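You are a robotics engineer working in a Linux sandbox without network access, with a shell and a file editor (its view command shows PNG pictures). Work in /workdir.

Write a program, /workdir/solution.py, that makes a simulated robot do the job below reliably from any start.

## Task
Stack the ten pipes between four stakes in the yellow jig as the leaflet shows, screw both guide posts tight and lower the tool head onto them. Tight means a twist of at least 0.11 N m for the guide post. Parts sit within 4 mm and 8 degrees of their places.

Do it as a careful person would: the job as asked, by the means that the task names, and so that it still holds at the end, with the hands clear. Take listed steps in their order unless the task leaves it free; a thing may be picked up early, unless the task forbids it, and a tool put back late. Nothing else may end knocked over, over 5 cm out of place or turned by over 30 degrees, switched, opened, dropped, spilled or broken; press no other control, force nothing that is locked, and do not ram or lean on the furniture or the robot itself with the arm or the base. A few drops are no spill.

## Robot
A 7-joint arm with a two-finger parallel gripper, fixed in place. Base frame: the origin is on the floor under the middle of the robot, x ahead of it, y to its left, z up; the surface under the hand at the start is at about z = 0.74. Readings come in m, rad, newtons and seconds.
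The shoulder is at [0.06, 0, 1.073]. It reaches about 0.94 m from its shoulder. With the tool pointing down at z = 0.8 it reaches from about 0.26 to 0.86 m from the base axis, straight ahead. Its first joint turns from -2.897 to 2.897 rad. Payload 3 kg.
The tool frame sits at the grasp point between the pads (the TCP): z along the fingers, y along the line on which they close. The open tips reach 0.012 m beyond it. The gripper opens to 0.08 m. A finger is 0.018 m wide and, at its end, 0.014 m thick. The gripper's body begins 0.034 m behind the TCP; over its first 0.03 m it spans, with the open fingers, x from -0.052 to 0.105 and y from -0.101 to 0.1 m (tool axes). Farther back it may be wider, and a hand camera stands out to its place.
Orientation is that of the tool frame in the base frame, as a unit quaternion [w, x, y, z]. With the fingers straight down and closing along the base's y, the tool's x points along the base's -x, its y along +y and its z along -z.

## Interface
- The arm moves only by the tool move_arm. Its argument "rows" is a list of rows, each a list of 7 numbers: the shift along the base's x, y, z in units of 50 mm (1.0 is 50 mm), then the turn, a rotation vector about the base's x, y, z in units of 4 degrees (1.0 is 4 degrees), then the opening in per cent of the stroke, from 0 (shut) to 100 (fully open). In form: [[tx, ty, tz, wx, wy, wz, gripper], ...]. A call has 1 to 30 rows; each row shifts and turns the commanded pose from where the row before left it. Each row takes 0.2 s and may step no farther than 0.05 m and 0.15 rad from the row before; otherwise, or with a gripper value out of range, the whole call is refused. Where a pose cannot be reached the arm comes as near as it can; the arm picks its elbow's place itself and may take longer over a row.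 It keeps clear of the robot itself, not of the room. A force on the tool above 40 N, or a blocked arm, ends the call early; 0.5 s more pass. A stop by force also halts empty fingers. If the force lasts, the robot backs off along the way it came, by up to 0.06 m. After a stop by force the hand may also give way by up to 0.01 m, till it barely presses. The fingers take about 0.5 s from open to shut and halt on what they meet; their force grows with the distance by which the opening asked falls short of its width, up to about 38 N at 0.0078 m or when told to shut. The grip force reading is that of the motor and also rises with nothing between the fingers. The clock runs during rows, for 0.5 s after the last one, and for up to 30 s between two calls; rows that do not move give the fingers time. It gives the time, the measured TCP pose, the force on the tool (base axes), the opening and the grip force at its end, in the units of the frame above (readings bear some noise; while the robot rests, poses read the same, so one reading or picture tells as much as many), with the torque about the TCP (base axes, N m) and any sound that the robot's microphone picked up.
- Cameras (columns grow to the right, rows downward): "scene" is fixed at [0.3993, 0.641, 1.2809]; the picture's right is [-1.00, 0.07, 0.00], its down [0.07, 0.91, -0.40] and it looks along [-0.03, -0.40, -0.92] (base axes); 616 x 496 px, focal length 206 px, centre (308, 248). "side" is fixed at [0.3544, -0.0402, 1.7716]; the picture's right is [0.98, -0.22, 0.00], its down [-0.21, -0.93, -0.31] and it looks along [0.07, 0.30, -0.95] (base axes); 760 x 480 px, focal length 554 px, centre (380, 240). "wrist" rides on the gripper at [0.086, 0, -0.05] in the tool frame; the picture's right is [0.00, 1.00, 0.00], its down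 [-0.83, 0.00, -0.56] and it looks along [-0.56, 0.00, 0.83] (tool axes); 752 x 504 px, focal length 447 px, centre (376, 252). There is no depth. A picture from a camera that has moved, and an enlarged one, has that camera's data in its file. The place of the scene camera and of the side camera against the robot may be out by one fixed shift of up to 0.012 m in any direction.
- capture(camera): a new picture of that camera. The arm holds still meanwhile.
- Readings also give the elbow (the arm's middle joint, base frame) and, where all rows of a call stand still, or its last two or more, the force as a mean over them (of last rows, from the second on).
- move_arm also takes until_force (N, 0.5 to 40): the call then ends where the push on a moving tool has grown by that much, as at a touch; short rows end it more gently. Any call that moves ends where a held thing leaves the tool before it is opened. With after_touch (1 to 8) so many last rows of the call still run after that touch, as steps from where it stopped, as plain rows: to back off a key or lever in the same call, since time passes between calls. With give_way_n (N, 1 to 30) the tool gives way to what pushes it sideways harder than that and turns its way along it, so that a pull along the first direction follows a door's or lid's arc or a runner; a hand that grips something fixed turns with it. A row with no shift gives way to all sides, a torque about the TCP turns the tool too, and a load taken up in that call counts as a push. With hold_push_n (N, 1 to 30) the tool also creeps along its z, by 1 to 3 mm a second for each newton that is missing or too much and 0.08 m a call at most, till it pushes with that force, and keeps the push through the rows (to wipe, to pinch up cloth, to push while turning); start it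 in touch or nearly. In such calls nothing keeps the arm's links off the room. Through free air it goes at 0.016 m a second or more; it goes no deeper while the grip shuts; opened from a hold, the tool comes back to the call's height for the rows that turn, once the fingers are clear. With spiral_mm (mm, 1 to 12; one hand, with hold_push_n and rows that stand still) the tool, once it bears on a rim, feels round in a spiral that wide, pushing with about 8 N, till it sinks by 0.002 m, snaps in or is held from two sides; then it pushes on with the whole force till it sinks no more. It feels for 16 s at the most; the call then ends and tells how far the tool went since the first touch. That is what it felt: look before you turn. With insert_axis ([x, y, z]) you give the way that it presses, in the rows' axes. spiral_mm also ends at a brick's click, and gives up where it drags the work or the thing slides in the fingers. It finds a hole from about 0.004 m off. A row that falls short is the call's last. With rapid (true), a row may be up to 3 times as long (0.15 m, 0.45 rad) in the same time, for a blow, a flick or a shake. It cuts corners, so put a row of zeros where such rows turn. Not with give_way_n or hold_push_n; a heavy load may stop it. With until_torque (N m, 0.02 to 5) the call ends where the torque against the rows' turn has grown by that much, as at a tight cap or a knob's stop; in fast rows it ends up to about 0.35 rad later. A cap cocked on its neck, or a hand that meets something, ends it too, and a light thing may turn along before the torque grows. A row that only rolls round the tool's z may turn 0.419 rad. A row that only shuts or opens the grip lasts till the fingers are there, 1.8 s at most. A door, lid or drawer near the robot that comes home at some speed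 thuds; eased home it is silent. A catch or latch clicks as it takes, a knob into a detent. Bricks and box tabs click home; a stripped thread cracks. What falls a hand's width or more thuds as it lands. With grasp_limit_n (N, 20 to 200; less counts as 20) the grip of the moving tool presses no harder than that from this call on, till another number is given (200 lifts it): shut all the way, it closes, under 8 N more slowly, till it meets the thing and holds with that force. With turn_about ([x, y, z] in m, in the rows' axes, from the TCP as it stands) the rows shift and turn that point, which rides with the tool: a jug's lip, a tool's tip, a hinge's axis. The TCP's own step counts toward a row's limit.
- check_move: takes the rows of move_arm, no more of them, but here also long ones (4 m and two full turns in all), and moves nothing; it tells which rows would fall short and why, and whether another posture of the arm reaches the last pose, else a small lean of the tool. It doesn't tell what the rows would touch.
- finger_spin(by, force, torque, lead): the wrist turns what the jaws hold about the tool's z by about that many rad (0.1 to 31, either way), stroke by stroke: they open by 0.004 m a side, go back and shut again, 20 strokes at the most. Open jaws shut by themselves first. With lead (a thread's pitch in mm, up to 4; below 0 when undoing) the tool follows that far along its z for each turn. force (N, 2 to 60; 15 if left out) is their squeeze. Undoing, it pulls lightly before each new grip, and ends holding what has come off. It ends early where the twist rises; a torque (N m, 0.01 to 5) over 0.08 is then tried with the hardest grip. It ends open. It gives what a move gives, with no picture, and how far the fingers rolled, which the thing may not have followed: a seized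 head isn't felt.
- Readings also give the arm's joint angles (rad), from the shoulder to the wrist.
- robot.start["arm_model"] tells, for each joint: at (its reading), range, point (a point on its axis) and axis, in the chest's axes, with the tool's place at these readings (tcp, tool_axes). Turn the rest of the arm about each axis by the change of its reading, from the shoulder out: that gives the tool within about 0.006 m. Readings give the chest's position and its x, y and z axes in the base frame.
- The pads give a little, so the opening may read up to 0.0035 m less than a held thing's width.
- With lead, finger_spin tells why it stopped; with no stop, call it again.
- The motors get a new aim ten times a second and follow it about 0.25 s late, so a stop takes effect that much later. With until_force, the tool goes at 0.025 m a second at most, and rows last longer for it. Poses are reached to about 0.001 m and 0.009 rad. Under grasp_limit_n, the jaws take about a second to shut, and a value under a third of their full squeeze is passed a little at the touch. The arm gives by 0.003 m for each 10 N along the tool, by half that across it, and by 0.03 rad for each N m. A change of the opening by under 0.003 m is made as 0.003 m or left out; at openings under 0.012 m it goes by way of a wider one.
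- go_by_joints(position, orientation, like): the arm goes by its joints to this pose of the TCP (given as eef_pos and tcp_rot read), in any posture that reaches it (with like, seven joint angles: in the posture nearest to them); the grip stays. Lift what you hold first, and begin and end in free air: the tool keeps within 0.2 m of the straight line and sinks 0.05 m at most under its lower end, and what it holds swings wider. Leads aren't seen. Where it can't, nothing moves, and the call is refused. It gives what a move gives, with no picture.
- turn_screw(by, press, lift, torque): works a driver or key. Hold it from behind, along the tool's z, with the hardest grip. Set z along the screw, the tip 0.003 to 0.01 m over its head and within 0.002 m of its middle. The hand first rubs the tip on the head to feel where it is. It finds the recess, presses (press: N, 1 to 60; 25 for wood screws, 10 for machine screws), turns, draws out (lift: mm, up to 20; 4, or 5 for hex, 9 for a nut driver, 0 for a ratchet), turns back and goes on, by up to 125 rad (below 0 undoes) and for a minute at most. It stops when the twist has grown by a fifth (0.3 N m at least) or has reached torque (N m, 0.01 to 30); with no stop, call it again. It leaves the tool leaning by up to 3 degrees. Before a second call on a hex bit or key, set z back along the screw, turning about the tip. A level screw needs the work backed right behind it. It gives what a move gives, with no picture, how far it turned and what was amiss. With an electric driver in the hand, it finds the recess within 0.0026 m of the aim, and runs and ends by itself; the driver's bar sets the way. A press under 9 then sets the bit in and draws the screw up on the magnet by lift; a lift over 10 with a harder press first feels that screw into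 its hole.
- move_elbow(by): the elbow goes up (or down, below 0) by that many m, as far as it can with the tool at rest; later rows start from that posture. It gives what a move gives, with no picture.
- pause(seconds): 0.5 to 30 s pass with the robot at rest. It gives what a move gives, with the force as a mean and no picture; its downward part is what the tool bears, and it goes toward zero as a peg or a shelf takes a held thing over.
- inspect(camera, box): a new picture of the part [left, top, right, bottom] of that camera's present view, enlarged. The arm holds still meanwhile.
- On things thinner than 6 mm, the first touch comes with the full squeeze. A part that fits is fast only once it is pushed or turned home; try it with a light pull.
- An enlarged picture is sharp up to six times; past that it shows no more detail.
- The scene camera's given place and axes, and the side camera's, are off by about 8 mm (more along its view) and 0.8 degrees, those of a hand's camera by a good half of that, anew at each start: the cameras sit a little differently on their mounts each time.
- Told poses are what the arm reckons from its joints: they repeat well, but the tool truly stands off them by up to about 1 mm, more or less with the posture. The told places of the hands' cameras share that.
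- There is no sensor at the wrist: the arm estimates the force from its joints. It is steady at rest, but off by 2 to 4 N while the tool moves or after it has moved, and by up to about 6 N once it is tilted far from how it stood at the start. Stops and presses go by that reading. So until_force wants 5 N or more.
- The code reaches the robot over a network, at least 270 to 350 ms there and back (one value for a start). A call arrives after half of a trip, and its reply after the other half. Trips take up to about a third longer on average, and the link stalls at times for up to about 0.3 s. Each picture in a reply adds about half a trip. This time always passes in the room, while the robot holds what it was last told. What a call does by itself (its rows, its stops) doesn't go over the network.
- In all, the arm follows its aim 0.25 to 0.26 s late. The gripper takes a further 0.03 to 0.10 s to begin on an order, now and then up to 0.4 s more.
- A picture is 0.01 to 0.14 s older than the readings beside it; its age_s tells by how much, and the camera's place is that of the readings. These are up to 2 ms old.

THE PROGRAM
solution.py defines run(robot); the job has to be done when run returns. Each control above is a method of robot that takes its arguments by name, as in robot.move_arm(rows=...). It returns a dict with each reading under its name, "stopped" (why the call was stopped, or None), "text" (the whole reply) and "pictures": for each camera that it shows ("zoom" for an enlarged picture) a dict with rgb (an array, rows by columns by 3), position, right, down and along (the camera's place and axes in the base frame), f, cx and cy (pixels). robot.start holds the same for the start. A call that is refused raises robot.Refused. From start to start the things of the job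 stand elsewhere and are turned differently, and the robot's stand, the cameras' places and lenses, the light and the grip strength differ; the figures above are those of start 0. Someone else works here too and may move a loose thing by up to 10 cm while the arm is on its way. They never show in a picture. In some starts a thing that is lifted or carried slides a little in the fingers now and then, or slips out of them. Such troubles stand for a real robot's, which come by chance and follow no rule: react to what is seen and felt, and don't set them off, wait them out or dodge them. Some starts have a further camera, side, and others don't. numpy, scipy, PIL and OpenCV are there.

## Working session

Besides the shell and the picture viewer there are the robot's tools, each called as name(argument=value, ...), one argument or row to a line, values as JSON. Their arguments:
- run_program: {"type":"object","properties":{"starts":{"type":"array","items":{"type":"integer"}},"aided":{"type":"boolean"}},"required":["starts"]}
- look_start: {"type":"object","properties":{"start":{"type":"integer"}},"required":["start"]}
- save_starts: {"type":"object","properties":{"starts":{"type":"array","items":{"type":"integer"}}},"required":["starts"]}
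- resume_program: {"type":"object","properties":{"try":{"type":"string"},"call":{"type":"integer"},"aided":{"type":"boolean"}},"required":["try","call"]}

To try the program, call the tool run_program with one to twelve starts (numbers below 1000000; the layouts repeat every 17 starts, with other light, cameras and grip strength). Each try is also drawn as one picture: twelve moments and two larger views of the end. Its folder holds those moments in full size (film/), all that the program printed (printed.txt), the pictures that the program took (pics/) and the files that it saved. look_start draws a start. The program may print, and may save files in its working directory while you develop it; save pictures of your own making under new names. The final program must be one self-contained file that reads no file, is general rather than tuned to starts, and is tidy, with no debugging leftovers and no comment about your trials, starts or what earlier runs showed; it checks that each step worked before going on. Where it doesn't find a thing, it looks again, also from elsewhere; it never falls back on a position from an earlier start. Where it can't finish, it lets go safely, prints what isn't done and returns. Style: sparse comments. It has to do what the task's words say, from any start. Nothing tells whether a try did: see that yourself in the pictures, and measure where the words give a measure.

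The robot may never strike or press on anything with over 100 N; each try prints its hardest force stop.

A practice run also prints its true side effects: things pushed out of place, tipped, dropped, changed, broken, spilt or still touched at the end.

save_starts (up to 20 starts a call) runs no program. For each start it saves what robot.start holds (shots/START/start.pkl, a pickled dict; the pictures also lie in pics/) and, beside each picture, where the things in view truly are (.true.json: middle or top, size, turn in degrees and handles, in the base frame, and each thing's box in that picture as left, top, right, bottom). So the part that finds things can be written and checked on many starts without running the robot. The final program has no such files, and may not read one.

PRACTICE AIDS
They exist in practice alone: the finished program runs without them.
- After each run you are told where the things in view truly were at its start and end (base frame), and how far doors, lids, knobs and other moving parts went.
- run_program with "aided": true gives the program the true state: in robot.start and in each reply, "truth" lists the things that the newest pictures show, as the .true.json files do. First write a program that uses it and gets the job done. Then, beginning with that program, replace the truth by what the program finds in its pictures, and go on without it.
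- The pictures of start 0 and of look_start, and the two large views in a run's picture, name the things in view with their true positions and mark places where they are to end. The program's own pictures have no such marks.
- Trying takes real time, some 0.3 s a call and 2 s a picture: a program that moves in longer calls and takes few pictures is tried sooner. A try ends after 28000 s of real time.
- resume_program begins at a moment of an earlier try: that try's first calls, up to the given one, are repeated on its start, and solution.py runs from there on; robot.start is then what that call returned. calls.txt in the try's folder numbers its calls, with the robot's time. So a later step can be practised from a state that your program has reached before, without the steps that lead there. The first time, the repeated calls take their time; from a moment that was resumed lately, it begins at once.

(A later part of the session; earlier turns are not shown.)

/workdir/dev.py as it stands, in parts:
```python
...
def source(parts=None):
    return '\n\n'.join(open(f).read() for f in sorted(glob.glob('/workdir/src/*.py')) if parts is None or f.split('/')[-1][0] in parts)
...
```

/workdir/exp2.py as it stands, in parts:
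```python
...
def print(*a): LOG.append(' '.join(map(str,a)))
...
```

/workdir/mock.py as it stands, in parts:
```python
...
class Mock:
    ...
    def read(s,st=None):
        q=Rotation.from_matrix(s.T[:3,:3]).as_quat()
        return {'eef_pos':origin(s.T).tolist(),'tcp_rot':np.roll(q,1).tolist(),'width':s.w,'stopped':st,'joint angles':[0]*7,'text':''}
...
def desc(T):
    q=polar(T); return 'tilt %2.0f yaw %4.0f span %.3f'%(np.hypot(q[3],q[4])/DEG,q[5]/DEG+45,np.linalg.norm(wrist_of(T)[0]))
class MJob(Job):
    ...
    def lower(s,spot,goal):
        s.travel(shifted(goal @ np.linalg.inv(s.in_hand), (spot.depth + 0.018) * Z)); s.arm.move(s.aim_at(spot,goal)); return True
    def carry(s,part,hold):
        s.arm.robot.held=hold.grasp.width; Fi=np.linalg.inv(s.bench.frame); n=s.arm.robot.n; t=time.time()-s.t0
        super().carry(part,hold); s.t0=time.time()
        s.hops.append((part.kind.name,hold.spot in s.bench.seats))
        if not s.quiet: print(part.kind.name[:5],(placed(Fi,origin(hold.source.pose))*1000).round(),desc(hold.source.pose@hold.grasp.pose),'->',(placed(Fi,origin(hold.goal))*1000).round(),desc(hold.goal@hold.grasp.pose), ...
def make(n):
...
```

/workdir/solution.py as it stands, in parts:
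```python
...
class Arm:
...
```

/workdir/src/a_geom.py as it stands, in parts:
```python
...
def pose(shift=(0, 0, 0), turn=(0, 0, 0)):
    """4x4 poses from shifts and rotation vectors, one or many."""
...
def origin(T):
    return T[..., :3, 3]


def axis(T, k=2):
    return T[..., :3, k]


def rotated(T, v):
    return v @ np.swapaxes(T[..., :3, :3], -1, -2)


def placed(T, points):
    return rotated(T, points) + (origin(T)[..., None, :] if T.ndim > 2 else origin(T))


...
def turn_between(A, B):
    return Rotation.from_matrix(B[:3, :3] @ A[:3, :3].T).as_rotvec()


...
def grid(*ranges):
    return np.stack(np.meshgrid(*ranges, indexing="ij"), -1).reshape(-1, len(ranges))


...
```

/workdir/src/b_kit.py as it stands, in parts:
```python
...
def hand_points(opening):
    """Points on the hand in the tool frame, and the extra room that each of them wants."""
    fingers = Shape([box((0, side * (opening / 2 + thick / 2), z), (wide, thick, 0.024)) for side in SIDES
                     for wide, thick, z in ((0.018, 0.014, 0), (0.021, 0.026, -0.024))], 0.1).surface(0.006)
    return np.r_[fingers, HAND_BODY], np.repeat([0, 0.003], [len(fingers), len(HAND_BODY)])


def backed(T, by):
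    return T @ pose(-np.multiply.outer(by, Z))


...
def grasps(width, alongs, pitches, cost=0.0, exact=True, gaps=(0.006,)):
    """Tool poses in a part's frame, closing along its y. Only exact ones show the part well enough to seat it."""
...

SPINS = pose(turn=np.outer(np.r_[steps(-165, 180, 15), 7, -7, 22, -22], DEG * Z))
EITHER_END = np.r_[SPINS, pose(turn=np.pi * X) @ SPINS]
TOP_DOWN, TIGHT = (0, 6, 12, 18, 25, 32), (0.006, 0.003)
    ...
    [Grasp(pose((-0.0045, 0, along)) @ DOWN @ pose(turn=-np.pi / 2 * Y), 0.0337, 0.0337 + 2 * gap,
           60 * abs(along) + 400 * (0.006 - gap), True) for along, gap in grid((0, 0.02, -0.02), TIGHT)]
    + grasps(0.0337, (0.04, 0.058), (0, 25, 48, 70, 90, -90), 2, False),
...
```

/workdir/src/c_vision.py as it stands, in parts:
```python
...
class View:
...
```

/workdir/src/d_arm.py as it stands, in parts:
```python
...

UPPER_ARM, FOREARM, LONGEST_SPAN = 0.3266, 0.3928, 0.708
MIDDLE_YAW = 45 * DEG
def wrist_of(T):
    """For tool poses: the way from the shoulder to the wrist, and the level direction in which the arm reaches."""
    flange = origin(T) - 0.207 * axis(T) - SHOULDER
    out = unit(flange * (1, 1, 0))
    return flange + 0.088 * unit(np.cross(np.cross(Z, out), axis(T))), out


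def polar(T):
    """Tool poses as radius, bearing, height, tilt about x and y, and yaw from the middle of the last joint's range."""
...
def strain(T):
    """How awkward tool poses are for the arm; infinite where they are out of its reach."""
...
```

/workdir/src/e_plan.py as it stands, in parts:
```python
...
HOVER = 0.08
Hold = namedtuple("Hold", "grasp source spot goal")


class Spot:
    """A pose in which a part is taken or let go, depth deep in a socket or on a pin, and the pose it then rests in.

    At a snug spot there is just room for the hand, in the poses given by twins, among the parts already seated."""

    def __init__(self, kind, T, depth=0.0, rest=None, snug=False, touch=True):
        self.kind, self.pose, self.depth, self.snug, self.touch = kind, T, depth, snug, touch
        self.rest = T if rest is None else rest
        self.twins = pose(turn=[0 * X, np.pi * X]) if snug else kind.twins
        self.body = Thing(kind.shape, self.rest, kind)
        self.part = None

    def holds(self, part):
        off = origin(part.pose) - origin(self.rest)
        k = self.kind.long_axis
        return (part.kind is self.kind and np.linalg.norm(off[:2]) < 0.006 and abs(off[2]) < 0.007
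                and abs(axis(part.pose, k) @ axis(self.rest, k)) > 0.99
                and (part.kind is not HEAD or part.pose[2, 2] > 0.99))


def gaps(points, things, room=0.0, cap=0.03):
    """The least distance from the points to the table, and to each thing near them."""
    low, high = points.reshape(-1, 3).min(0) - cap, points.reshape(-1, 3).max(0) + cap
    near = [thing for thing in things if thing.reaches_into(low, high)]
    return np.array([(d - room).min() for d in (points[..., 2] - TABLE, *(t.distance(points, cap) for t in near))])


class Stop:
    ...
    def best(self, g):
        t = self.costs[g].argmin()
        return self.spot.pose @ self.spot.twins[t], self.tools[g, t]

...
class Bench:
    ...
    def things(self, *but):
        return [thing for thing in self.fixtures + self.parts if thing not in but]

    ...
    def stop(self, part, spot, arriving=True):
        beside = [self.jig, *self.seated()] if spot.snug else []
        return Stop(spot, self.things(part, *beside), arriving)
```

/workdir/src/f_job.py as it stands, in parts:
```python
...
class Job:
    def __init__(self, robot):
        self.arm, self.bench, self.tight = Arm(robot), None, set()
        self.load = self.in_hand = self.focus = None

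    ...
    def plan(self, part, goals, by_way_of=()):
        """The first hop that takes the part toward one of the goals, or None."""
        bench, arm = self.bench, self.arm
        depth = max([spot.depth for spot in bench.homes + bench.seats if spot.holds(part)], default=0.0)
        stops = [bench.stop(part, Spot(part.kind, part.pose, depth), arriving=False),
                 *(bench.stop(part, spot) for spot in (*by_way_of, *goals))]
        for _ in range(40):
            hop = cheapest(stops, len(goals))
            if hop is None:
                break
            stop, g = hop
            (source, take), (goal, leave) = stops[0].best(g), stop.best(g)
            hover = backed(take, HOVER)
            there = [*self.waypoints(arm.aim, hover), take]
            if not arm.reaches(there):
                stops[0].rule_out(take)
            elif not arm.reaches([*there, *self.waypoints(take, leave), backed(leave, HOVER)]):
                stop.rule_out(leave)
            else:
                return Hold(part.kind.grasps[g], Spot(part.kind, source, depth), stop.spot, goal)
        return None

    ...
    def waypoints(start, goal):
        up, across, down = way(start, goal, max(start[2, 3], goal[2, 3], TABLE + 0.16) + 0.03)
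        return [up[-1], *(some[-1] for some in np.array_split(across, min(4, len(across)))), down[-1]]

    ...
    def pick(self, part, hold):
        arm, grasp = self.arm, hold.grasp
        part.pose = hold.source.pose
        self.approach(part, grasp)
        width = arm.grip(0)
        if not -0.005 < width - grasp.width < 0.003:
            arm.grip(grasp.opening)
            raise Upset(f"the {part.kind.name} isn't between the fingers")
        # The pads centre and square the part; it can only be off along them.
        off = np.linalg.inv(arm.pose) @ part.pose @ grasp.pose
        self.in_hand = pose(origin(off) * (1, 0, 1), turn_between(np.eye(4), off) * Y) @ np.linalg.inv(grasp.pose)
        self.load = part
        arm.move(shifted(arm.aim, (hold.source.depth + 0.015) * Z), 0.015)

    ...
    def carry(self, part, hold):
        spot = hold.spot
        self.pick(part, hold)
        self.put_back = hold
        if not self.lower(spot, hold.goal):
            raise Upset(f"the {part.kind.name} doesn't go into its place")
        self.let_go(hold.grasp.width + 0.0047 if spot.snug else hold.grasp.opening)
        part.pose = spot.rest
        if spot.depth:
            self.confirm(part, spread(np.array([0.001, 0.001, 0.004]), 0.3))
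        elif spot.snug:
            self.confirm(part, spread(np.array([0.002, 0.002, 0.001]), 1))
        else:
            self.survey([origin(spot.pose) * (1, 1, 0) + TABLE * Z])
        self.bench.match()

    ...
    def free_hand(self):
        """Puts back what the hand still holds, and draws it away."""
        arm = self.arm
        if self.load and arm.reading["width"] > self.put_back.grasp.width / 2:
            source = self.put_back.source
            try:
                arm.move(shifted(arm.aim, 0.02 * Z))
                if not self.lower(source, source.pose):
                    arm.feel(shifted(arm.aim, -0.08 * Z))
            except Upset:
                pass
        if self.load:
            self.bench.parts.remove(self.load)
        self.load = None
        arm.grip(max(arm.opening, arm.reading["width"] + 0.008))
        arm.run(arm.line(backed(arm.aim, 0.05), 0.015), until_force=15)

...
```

```bash
cd /workdir; cat > t_plan.py <<'E'
from mock import *
job=make(12); b=job.bench
p=b.parts[9]; b.parts=[p]+b.parts[14:]
for g in range(4):
  G=PIPE.grasps[g]
  for a in (22,26,30,33,36):
    for flip in (0,1):
      tool=p.pose@pose(turn=a*DEG*Z)@pose(turn=flip*np.pi*X)@G.pose
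      if axis(tool)@V<0: tool=p.pose@pose(turn=-a*DEG*Z)@pose(turn=flip*np.pi*X)@G.pose
      pts,room=hand_points(G.opening)
      print(g,a,desc(tool),strain(tool).round(2),(gaps(placed(tool,pts),b.things(p),room)*1000).round(1))
E
python t_plan.py | head -22
```

```text
0 22 tilt 22 yaw  -68 span 0.723 inf [10.7 27.  11.2 27.  27.  27.  11.8 17.6 23.7 27.  27. ]
0 22 tilt 22 yaw  112 span 0.723 inf [10.7 27.  11.2 27.  27.  27.  11.8 17.6 23.7 27.  27. ]
0 26 tilt 26 yaw  -68 span 0.715 inf [ 8.6 27.  18.5 27.  27.  27.  10.9 14.1 23.3 27.  27. ]
0 26 tilt 26 yaw  112 span 0.715 inf [ 8.6 27.  18.5 27.  27.  27.  10.9 14.1 23.3 27.  25.8]
0 30 tilt 30 yaw  -68 span 0.709 inf [ 6.6 27.  21.1 27.  27.  27.   3.4 11.3 23.1 27.  27. ]
0 30 tilt 30 yaw  112 span 0.709 inf [ 6.6 27.  21.1 27.  27.  27.   3.4 11.3 23.1 27.  23.7]
0 33 tilt 33 yaw  -68 span 0.705 1.16 [ 5.1 27.  22.6 27.  27.  27.  -0.5 10.5 23.  27.  27. ]
0 33 tilt 33 yaw  112 span 0.705 1.04 [ 5.1 27.  22.6 27.  27.  27.  -0.5 10.5 23.  27.  22.6]
0 36 tilt 36 yaw  -68 span 0.701 1.14 [ 0.3 27.  24.2 27.  27.  27.  -0.5  8.7 23.  27.  27. ]
0 36 tilt 36 yaw  112 span 0.701 1.01 [ 0.3 27.  24.2 27.  27.  27.  -0.5  8.7 23.  27.  22. ]
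1 22 tilt 22 yaw  -68 span 0.723 inf [11.9 27.  11.2 27.  27.  27.  11.8 17.6 24.  27.  27. ]
1 22 tilt 22 yaw  112 span 0.723 inf [11.9 27.  11.2 27.  27.  27.  11.8 17.6 24.  27.  27. ]
1 26 tilt 26 yaw  -68 span 0.715 inf [ 9.9 27.  18.5 27.  27.  27.  10.9 14.1 23.5 27.  27. ]
1 26 tilt 26 yaw  112 span 0.715 inf [ 9.9 27.  18.5 27.  27.  27.  10.9 14.1 23.5 27.  25.8]
1 30 tilt 30 yaw  -68 span 0.709 inf [ 8.1 27.  22.6 27.  27.  27.   3.4 11.3 23.2 27.  27. ]
1 30 tilt 30 yaw  112 span 0.709 inf [ 8.1 27.  22.6 27.  27.  27.   3.4 11.3 23.2 27.  23.7]
1 33 tilt 33 yaw  -68 span 0.705 1.16 [ 5.8 27.  24.  27.  27.  27.  -0.5 10.5 23.1 27.  27. ]
1 33 tilt 33 yaw  112 span 0.705 1.04 [ 5.8 27.  24.  27.  27.  27.  -0.5 10.5 23.1 27.  22.6]
1 36 tilt 36 yaw  -68 span 0.701 1.14 [ 0.3 27.  25.4 27.  27.  27.  -0.5  8.7 23.  27.  27. ]
1 36 tilt 36 yaw  112 span 0.701 1.01 [ 0.3 27.  25.4 27.  27.  27.  -0.5  8.7 23.  27.  22. ]
2 22 tilt 22 yaw  -66 span 0.731 inf [10.7 27.  11.2 27.  27.  27.   3.1  6.   5.7 27.  27. ]
2 22 tilt 22 yaw  111 span 0.715 inf [10.7 27.  11.2 27.  27.  27.   3.1  6.   5.7 27. ]
```

```bash
cd /workdir; python - <<'E'
import re
def sub(f,a,b,n=1):
    s=open(f).read(); assert a in s,(f,a); open(f,'w').write(s.replace(a,b) if n==0 else s.replace(a,b,n))
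sub('src/d_arm.py','0.3928, 0.708','0.3928, 0.712')
sub('src/b_kit.py','7, -7, 22, -22]','7, -7, 22, -22, 26, -26]')
sub('src/b_kit.py','grid((0, 0.02, -0.02), TIGHT)','grid((0, 0.008, -0.008, 0.02, -0.02), TIGHT)')
sub('src/e_plan.py','''        self.kind, self.pose, self.depth, self.snug, self.touch = kind, T, depth, snug, touch
''','''        if kind.round and not snug:
            T = squared(T)
        self.kind, self.pose, self.depth, self.snug, self.touch = kind, T, depth, snug, touch
''')
sub('src/e_plan.py','''class Spot:''','''def squared(T):
    """The pose turned about its z so that its x points down, or ahead if it stands."""
    x, y, _ = rotated(T[:3, :3].T, X if abs(T[2, 2]) > 0.9 else -Z)
    return T @ pose(turn=np.arctan2(y, x) * Z)


class Spot:''')
E
cat > ed.py <<'E'
def sub(f,a,b,n=1):
    import glob
    f=glob.glob('/workdir/src/'+f+'*')[0] if len(f)==1 else f
    s=open(f).read(); assert a in s,(f,a); open(f,'w').write(s.replace(a,b) if n==0 else s.replace(a,b,n))
E
python mock.py 12 2>&1 | tail -7;  python mock.py 0 1 2 3 4 5 6 7 8 9 10 11 13 14 15 16 2>&1 | paste - - 
```

```text
  File "<string>", line 660, in follow
  File "<string>", line 644, in run
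  File "<string>", line 638, in order
  File "/workdir/mock.py", line 17, in move_arm
    r=np.array(r); assert np.linalg.norm(r[:3])<=1 and np.linalg.norm(r[3:6])*4*DEG<=.15,r
                          ^^^^^^^^^^^^^^^^^^^^^^^^^^^^^^^^^^^^^^^^^^^^^^^^^^^^^^^^^^^^^^
AssertionError: [-1.3832 -0.5758  0.2274  0.      0.      0.      0.    ]
layout 0 [0.477  0.3217 0.74  ]	17 243.60000000000002
layout 1 [0.548  0.3927 0.74  ]	17 243.4
layout 2 [0.407  0.3927 0.74  ]	17 246.60000000000002
layout 3 [0.548  0.3927 0.74  ]	17 243.60000000000002
layout 4 [0.513  0.3567 0.74  ]	17 243.4
layout 5 [0.513  0.4277 0.74  ]	17 244.20000000000002
layout 6 [0.477  0.3927 0.74  ]	17 243.8
layout 7 [0.513  0.4277 0.74  ]	17 245.0
layout 8 [0.442  0.4277 0.74  ]	17 246.20000000000002
layout 9 [0.548  0.3927 0.74  ]	17 243.20000000000002
layout 10 [0.407  0.4627 0.74  ]	17 247.60000000000002
layout 11 [0.477  0.4627 0.74  ]	17 246.60000000000002
layout 13 [0.477  0.4627 0.74  ]	17 246.0
layout 14 [0.548  0.3927 0.74  ]	17 243.60000000000002
layout 15 [0.442  0.4277 0.74  ]	17 246.20000000000002
layout 16 [0.477  0.3927 0.74  ]	17 243.8
```

```bash
cd /workdir; python mock.py 12 2>&1 | tail -32 | cut -c1-200 | head -24
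```

```text
pipe [ 262. -128.   31.] tilt  0 yaw  121 span 0.556 -> [ 7.  0. 57.] tilt  0 yaw    6 span 0.592 g [-4.  0.  0.] rows 68 zmax 0.88 t0.0
pipe [-262.  -64.   31.] tilt  0 yaw   72 span 0.558 -> [-31.   0.  57.] tilt  0 yaw    3 span 0.589 g [-4.  0.  0.] rows 69 zmax 0.88 t0.0
pipe [262. -64.  31.] tilt  0 yaw  118 span 0.611 -> [-58.   0.  58.] tilt 27 yaw    1 span 0.595 g [-4.  0.  0.] rows 72 zmax 0.88 t0.0
pipe [-262.    0.   31.] tilt  0 yaw   74 span 0.619 -> [39.  0. 78.] tilt  0 yaw    9 span 0.594 g [-4.  0.  0.] rows 70 zmax 0.90 t0.0
pipe [262.   0.  31.] tilt  0 yaw  116 span 0.667 -> [-12.   0.  83.] tilt  0 yaw    5 span 0.588 g [-4.  0.  0.] rows 70 zmax 0.91 t0.0
pipe [262.  64.  31.] tilt  0 yaw  114 span 0.724 -> [-51.   0.  83.] tilt  0 yaw    1 span 0.586 g [-4.  0.  0.] rows 71 zmax 0.91 t0.0
pipe [-262.   64.   31.] tilt  0 yaw   75 span 0.680 -> [ 19.   0. 105.] tilt  0 yaw    7 span 0.590 g [-4.  0.  0.] rows 70 zmax 0.93 t0.0
pipe [-262.  128.   31.] tilt  0 yaw   76 span 0.741 -> [-31.   0. 111.] tilt  0 yaw    3 span 0.585 g [-4.  0.  0.] rows 71 zmax 0.94 t0.0
Traceback (most recent call last):
  File "/workdir/mock.py", line 50, in <module>
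    try: job.work()
         ~~~~~~~~^^
  File "<string>", line 1208, in work
  File "<string>", line 1192, in step
  File "<string>", line 1139, in fill
  File "<string>", line 1139, in <genexpr>
  File "<string>", line 1122, in bring
  File "/workdir/mock.py", line 32, in carry
    super().carry(part,hold); s.t0=time.time()
    ~~~~~~~~~~~~~^^^^^^^^^^^
  File "<string>", line 1102, in carry
  File "/workdir/mock.py", line 29, in lower
    s.travel(shifted(goal @ np.linalg.inv(s.in_hand), (spot.depth + 0.018) * Z)); s.arm.move(s.aim_at(spot,goal)); return True
    ~~~~~~~~^^^^^^^^^^^^^^^^^^^^^^^^^^^^^^^^^^^^^^^^^^^^^^^^^^^^^^^^^^^^^^^^^^^^
```

```bash
cd /workdir; python - <<'E'
from ed import sub
sub('e','"grasp source spot goal"','"grasp source start spot goal"')
sub('f','''            (source, take), (goal, leave) = stops[0].best(g), stop.best(g)
            hover = backed(take, HOVER)
            there = [*self.waypoints(arm.aim, hover), take]''','''            (start, take), (goal, leave) = stops[0].best(g), stop.best(g)
            there = [*self.waypoints(arm.aim, backed(take, HOVER)), take]''')
sub('f','Hold(part.kind.grasps[g], Spot(part.kind, source, depth), stop.spot, goal)','Hold(part.kind.grasps[g], stops[0].spot, start, stop.spot, goal)')
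sub('f','part.pose = hold.source.pose','part.pose = hold.start')
sub('f','''            source = self.put_back.source
''','')
sub('f','self.lower(source, source.pose)','self.lower(self.hold.source, self.hold.start)')
sub('f','self.put_back.grasp','self.hold.grasp')
sub('f','''        self.put_back = hold
''','')
sub('f','        self.load = part\n','        self.load, self.hold = part, hold\n')
sub('f','self.load = self.in_hand = self.focus = None','self.load = self.hold = self.in_hand = self.focus = None')
sub('mock.py','hold.source.pose','hold.start',0)
E
python mock.py 12 2>&1 | tail -14; wc src/*
cat > tail.py <<'E'


# ======== debug tail
import builtins, pickle, time, traceback
_LOG, _PICS, _STATE = [], [], {}
np.set_printoptions(precision=1, suppress=True, linewidth=200)
_U, _V = np.array([1, -1, 0]) / 2 ** .5, np.array([1, 1, 0]) / 2 ** .5
def _log(*a):
    job = _STATE.get('job'); _LOG.append(('%6.1f ' % job.arm.reading['time'] if job else '') + ' '.join(map(str, a)))
def print(*a): _log('PRINT', *a); _STATE.setdefault('said', []).append(' '.join(map(str, a))[:70])
def _b(p):
    job = _STATE['job']
    return (placed(np.linalg.inv(job.bench.frame), np.array(p)) if job.bench else np.array(p)) * 1000
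def _desc(T):
    q = polar(T); return '%s tilt %.0f yaw %.0f span %.3f' % (_b(origin(T)).round(), np.hypot(q[3], q[4]) / DEG, q[5] / DEG + 45, np.linalg.norm(wrist_of(T)[0]))
def _err(part):
    tr = [np.array(t['centre']) for t in _STATE.get('truth') or [] if part.kind.name in t['name']]
    if not tr: return ''
    e = min(placed(part.pose, (part.shape.low + part.shape.high) / 2) - tr, key=np.linalg.norm)
    return 'err %s' % (np.array([e @ _U, e @ _V, e[2]]) * 1000)
def _wrap(cls, name, after=None, before=None):
    f = getattr(cls, name) if cls else globals()[name]
    def g(*a, **k):
        if before: before(*a, **k)
        t = time.process_time(); r = f(*a, **k); _STATE['dt'] = time.process_time() - t
        if after: after(r, *a, **k)
        return r
    if cls: setattr(cls, name, g)
    else: globals()[name] = g
def _look(self):
    r = self.robot.capture(camera='wrist'); _STATE['truth'] = r.get('truth'); p = dict(r['pictures']['wrist'])
    _PICS.append(dict(t=self.reading['time'], pic={**p, 'rgb': cv2.imencode('.jpg', p['rgb'], [1, 97])[1]}, truth=r.get('truth'), tool=self.pose,
                      mount=self.camera.mount, light=self.camera.light))
    return View(p, self.camera, rows=380)
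Arm.look = _look
def _order(r, self, control, **k):
    x = self.reading
    if r or control != 'move_arm' or len(k) > 1 or 'short' in x['text'].split('truth')[0] or 'out of reach' in x['text']:
        _log('  ', control, {a: b for a, b in k.items() if a != 'rows'}, 'z %.4f' % x['eef_pos'][2], 'F', x['contact_force'], 'w', x['width'], (r or '')[:110],
             [l[:130] for l in x['text'].split('\n') if l.split(':')[0] not in ('time', 'eef_pos', 'tcp_rot', 'contact_force', 'ft_torque', 'width', 'gripper_force', 'joint angles', 'elbow', 'chest position', 'chest axes', 'stopped', 'truth')][:4] or '')
_wrap(Arm, 'order', _order)
_wrap(Arm, 'grip', lambda r, s, o: o or _log('   grip', r, s.reading['gripper_force'], np.round(s.reading['joint angles'], 2).tolist()))
_wrap(Arm, 'feel', lambda r, s, g: _log('   feel short %.1f' % (r * 1000)))
_wrap(Arm, 'reaches', lambda r, s, p: r or _log('   no reach', _desc(p[-1])))
def _aligned(r, views, thing, sigma, frame, *a, **k):
    if not _STATE.get('searching'):
        old = _STATE['old']
        _log('   align', thing.kind.name if thing.kind else 'jig/other', len(views), 'pic', len(_PICS) - 1, '%.2f' % r, 'moved', (_b(origin(thing.pose)) - _b(origin(old))), 'turn %.1f' % (np.linalg.norm(turn_between(old, thing.pose)) / DEG), _err(thing) if thing.kind else '')
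        _PICS[-1].setdefault('fits', []).append((thing.kind.name if thing.kind else 'jig', old, thing.pose))
_wrap(None, 'align', _aligned, lambda v, thing, *a, **k: _STATE.update(old=thing.pose))
def _searched(r, views, kind, wanted, *a):
    _STATE['searching'] = False
    _log('search', kind.name, len(r), 'of', wanted, 'views', len(views), 'pic', len(_PICS) - 1, 't %.1f' % _STATE['dt'], _STATE.pop('scores', ''), *['%s %s' % (_b(origin(p.pose)).round(), np.round(rotated(np.linalg.inv(_STATE['job'].bench.frame), axis(p.pose)), 2).tolist()) for p in r if wanted < 4])
    _PICS[-1].setdefault('fits', []).extend((kind.name, p.pose, p.pose) for p in r)
_wrap(None, 'search', _searched, lambda *a: _STATE.update(searching=True))
_wrap(None, 'fit_at', lambda r, *a: _STATE.setdefault('scores', []).append(round(float(r[0]), 2)))
_wrap(Job, 'plan', lambda r, s, part, goals, via=(): _log('PLAN', part.kind.name, len(goals), len(via), 't %.1f' % _STATE['dt'], *((_desc(r.start @ r.grasp.pose), '->', _desc(r.goal @ r.grasp.pose), 'g', origin(r.grasp.pose) * 1000) if r else ('none',))))
_wrap(Job, 'tighten', before=lambda s, seat: _log('TIGHTEN'))
_wrap(Job, 'calibrate', lambda r, s, t: _log('CAL', r, s.arm.camera.mount * 1000, s.arm.camera.light, r and np.round(origin(s.bench.frame), 4).tolist()))
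_wrap(Job, '__init__', lambda r, s, robot: _STATE.update(job=s))
_run = run
def run(robot):
    try:
        _run(robot)
    except Exception:
        _log(traceback.format_exc()); _STATE.setdefault('said', []).append('CRASH ' + traceback.format_exc()[-200:])
    job = _STATE['job']
    if job.bench:
        _log('FRAME', np.round(origin(job.bench.frame), 4).tolist())
    open('log.txt', 'w').write('\n'.join(_LOG)); pickle.dump(_PICS, open('pics.pkl', 'wb'))
    builtins.print(_STATE.get('said'))
E
cat > build.py <<'E'
import sys,dev
open('/workdir/solution.py','w').write(dev.source()+''.join(open(f'/workdir/{t}.py').read() for t in sys.argv[1:]))
E
python build.py tail; python -c "import solution"
```

```text
pipe [-262. -128.   31.] tilt  7 yaw   70 span 0.477 -> [58.  0. 50.] tilt  0 yaw   11 span 0.600 g [-4.  0.  0.] rows 60 zmax 0.89 t0.0
pipe [ 262. -128.   31.] tilt  7 yaw  121 span 0.536 -> [ 7.  0. 57.] tilt  0 yaw    6 span 0.592 g [-4.  0.  0.] rows 68 zmax 0.88 t0.0
pipe [-262.  -64.   31.] tilt  7 yaw   72 span 0.537 -> [-31.   0.  57.] tilt  0 yaw    3 span 0.589 g [-4.  0.  0.] rows 69 zmax 0.88 t0.0
pipe [262. -64.  31.] tilt  7 yaw  118 span 0.591 -> [-58.   0.  58.] tilt 27 yaw    1 span 0.595 g [-4.  0.  0.] rows 70 zmax 0.88 t0.0
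pipe [-262.    0.   31.] tilt  7 yaw   74 span 0.597 -> [39.  0. 78.] tilt  0 yaw    9 span 0.594 g [-4.  0.  0.] rows 70 zmax 0.90 t0.0
pipe [262.   0.  31.] tilt  7 yaw  116 span 0.646 -> [-12.   0.  83.] tilt  0 yaw    5 span 0.588 g [-4.  0.  0.] rows 70 zmax 0.91 t0.0
pipe [262.  64.  31.] tilt 15 yaw  114 span 0.682 -> [-51.   0.  83.] tilt  0 yaw    1 span 0.586 g [-4.  0.  0.] rows 71 zmax 0.91 t0.0
pipe [-262.   64.   31.] tilt  7 yaw   75 span 0.657 -> [ 19.   0. 105.] tilt  0 yaw    7 span 0.590 g [-4.  0.  0.] rows 70 zmax 0.93 t0.0
pipe [-262.  128.   31.] tilt 22 yaw   76 span 0.679 -> [-31.   0. 111.] tilt  0 yaw    3 span 0.585 g [-4.  0.  0.] rows 73 zmax 0.94 t0.0
pipe [262. 128.  31.] tilt 30 yaw  112 span 0.709 -> [  0.   0. 133.] tilt  0 yaw    6 span 0.588 g [-4.  0.  0.] rows 74 zmax 0.96 t0.1
guide [400. -45. 142.] tilt  6 yaw   37 span 0.679 -> [-124.    0.  155.] tilt  6 yaw   40 span 0.574 g [ 0.  0. 40.] rows 75 zmax 1.07 t0.0
guide [400.  45. 142.] tilt 25 yaw    3 span 0.689 -> [124.   0. 155.] tilt 25 yaw   46 span 0.557 g [ 0.  0. 40.] rows 66 zmax 1.01 t0.0
tool  [ -10. -155.   65.] tilt  0 yaw    6 span 0.436 -> [  0.   0. 222.] tilt  0 yaw    6 span 0.596 g [0. 0. 6.] rows 52 zmax 1.05 t0.0
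18 251.8
  189   939  7205 src/a_geom.py
  111   840  6160 src/b_kit.py
  250  1685 13221 src/c_vision.py
  136   780  6464 src/d_arm.py
  196  1236  9919 src/e_plan.py
  328  1695 16091 src/f_job.py
 1210  7175 59060 total
```

```bash
cd /workdir && ls && wc -l src/*.py && cat build.py tail.py ed.py
```

```text
build.py
cal.pkl
cal003.npy
colstat.py
dev.py
dimfit.py
dump.py
ed.py
exp2.py
exp_full.py
lib0.py
lib1.py
m1.py
m2.py
m3.py
m4.py
meas.py
mock.py
par.sh
pics
rep.py
runs
sheet.py
shots
solution.py
src
start0
t1.py
t2.py
t3.py
t_cal.py
t_col.py
t_dims.py
t_hand.py
t_lost.py
t_mask.py
t_plan.py
t_search.py
t_true.py
tail.py
v
  189 src/a_geom.py
  111 src/b_kit.py
  250 src/c_vision.py
  136 src/d_arm.py
  196 src/e_plan.py
  328 src/f_job.py
 1210 total
import sys,dev
open('/workdir/solution.py','w').write(dev.source()+''.join(open(f'/workdir/{t}.py').read() for t in sys.argv[1:]))


# ======== debug tail
import builtins, pickle, time, traceback
_LOG, _PICS, _STATE = [], [], {}
np.set_printoptions(precision=1, suppress=True, linewidth=200)
_U, _V = np.array([1, -1, 0]) / 2 ** .5, np.array([1, 1, 0]) / 2 ** .5
def _log(*a):
    job = _STATE.get('job'); _LOG.append(('%6.1f ' % job.arm.reading['time'] if job else '') + ' '.join(map(str, a)))
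def print(*a): _log('PRINT', *a); _STATE.setdefault('said', []).append(' '.join(map(str, a))[:70])
def _b(p):
    job = _STATE['job']
    return (placed(np.linalg.inv(job.bench.frame), np.array(p)) if job.bench else np.array(p)) * 1000
def _desc(T):
    q = polar(T); return '%s tilt %.0f yaw %.0f span %.3f' % (_b(origin(T)).round(), np.hypot(q[3], q[4]) / DEG, q[5] / DEG + 45, np.linalg.norm(wrist_of(T)[0]))
def _err(part):
    tr = [np.array(t['centre']) for t in _STATE.get('truth') or [] if part.kind.name in t['name']]
    if not tr: return ''
    e = min(placed(part.pose, (part.shape.low + part.shape.high) / 2) - tr, key=np.linalg.norm)
    return 'err %s' % (np.array([e @ _U, e @ _V, e[2]]) * 1000)
def _wrap(cls, name, after=None, before=None):
    f = getattr(cls, name) if cls else globals()[name]
    def g(*a, **k):
        if before: before(*a, **k)
        t = time.process_time(); r = f(*a, **k); _STATE['dt'] = time.process_time() - t
        if after: after(r, *a, **k)
        return r
    if cls: setattr(cls, name, g)
    else: globals()[name] = g
def _look(self):
    r = self.robot.capture(camera='wrist'); _STATE['truth'] = r.get('truth'); p = dict(r['pictures']['wrist'])
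    _PICS.append(dict(t=self.reading['time'], pic={**p, 'rgb': cv2.imencode('.jpg', p['rgb'], [1, 97])[1]}, truth=r.get('truth'), tool=self.pose,
                      mount=self.camera.mount, light=self.camera.light))
    return View(p, self.camera, rows=380)
Arm.look = _look
def _order(r, self, control, **k):
    x = self.reading
    if r or control != 'move_arm' or len(k) > 1 or 'short' in x['text'].split('truth')[0] or 'out of reach' in x['text']:
        _log('  ', control, {a: b for a, b in k.items() if a != 'rows'}, 'z %.4f' % x['eef_pos'][2], 'F', x['contact_force'], 'w', x['width'], (r or '')[:110],
             [l[:130] for l in x['text'].split('\n') if l.split(':')[0] not in ('time', 'eef_pos', 'tcp_rot', 'contact_force', 'ft_torque', 'width', 'gripper_force', 'joint angles', 'elbow', 'chest position', 'chest axes', 'stopped', 'truth')][:4] or '')
_wrap(Arm, 'order', _order)
_wrap(Arm, 'grip', lambda r, s, o: o or _log('   grip', r, s.reading['gripper_force'], np.round(s.reading['joint angles'], 2).tolist()))
_wrap(Arm, 'feel', lambda r, s, g: _log('   feel short %.1f' % (r * 1000)))
_wrap(Arm, 'reaches', lambda r, s, p: r or _log('   no reach', _desc(p[-1])))
def _aligned(r, views, thing, sigma, frame, *a, **k):
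    if not _STATE.get('searching'):
        old = _STATE['old']
        _log('   align', thing.kind.name if thing.kind else 'jig/other', len(views), 'pic', len(_PICS) - 1, '%.2f' % r, 'moved', (_b(origin(thing.pose)) - _b(origin(old))), 'turn %.1f' % (np.linalg.norm(turn_between(old, thing.pose)) / DEG), _err(thing) if thing.kind else '')
        _PICS[-1].setdefault('fits', []).append((thing.kind.name if thing.kind else 'jig', old, thing.pose))
_wrap(None, 'align', _aligned, lambda v, thing, *a, **k: _STATE.update(old=thing.pose))
def _searched(r, views, kind, wanted, *a):
    _STATE['searching'] = False
    _log('search', kind.name, len(r), 'of', wanted, 'views', len(views), 'pic', len(_PICS) - 1, 't %.1f' % _STATE['dt'], _STATE.pop('scores', ''), *['%s %s' % (_b(origin(p.pose)).round(), np.round(rotated(np.linalg.inv(_STATE['job'].bench.frame), axis(p.pose)), 2).tolist()) for p in r if wanted < 4])
    _PICS[-1].setdefault('fits', []).extend((kind.name, p.pose, p.pose) for p in r)
_wrap(None, 'search', _searched, lambda *a: _STATE.update(searching=True))
_wrap(None, 'fit_at', lambda r, *a: _STATE.setdefault('scores', []).append(round(float(r[0]), 2)))
_wrap(Job, 'plan', lambda r, s, part, goals, via=(): _log('PLAN', part.kind.name, len(goals), len(via), 't %.1f' % _STATE['dt'], *((_desc(r.start @ r.grasp.pose), '->', _desc(r.goal @ r.grasp.pose), 'g', origin(r.grasp.pose) * 1000) if r else ('none',))))
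_wrap(Job, 'tighten', before=lambda s, seat: _log('TIGHTEN'))
_wrap(Job, 'calibrate', lambda r, s, t: _log('CAL', r, s.arm.camera.mount * 1000, s.arm.camera.light, r and np.round(origin(s.bench.frame), 4).tolist()))
_wrap(Job, '__init__', lambda r, s, robot: _STATE.update(job=s))
_run = run
def run(robot):
    try:
        _run(robot)
    except Exception:
        _log(traceback.format_exc()); _STATE.setdefault('said', []).append('CRASH ' + traceback.format_exc()[-200:])
    job = _STATE['job']
    if job.bench:
        _log('FRAME', np.round(origin(job.bench.frame), 4).tolist())
    open('log.txt', 'w').write('\n'.join(_LOG)); pickle.dump(_PICS, open('pics.pkl', 'wb'))
    builtins.print(_STATE.get('said'))
def sub(f,a,b,n=1):
    import glob
    f=glob.glob('/workdir/src/'+f+'*')[0] if len(f)==1 else f
    s=open(f).read(); assert a in s,(f,a); open(f,'w').write(s.replace(a,b) if n==0 else s.replace(a,b,n))
```

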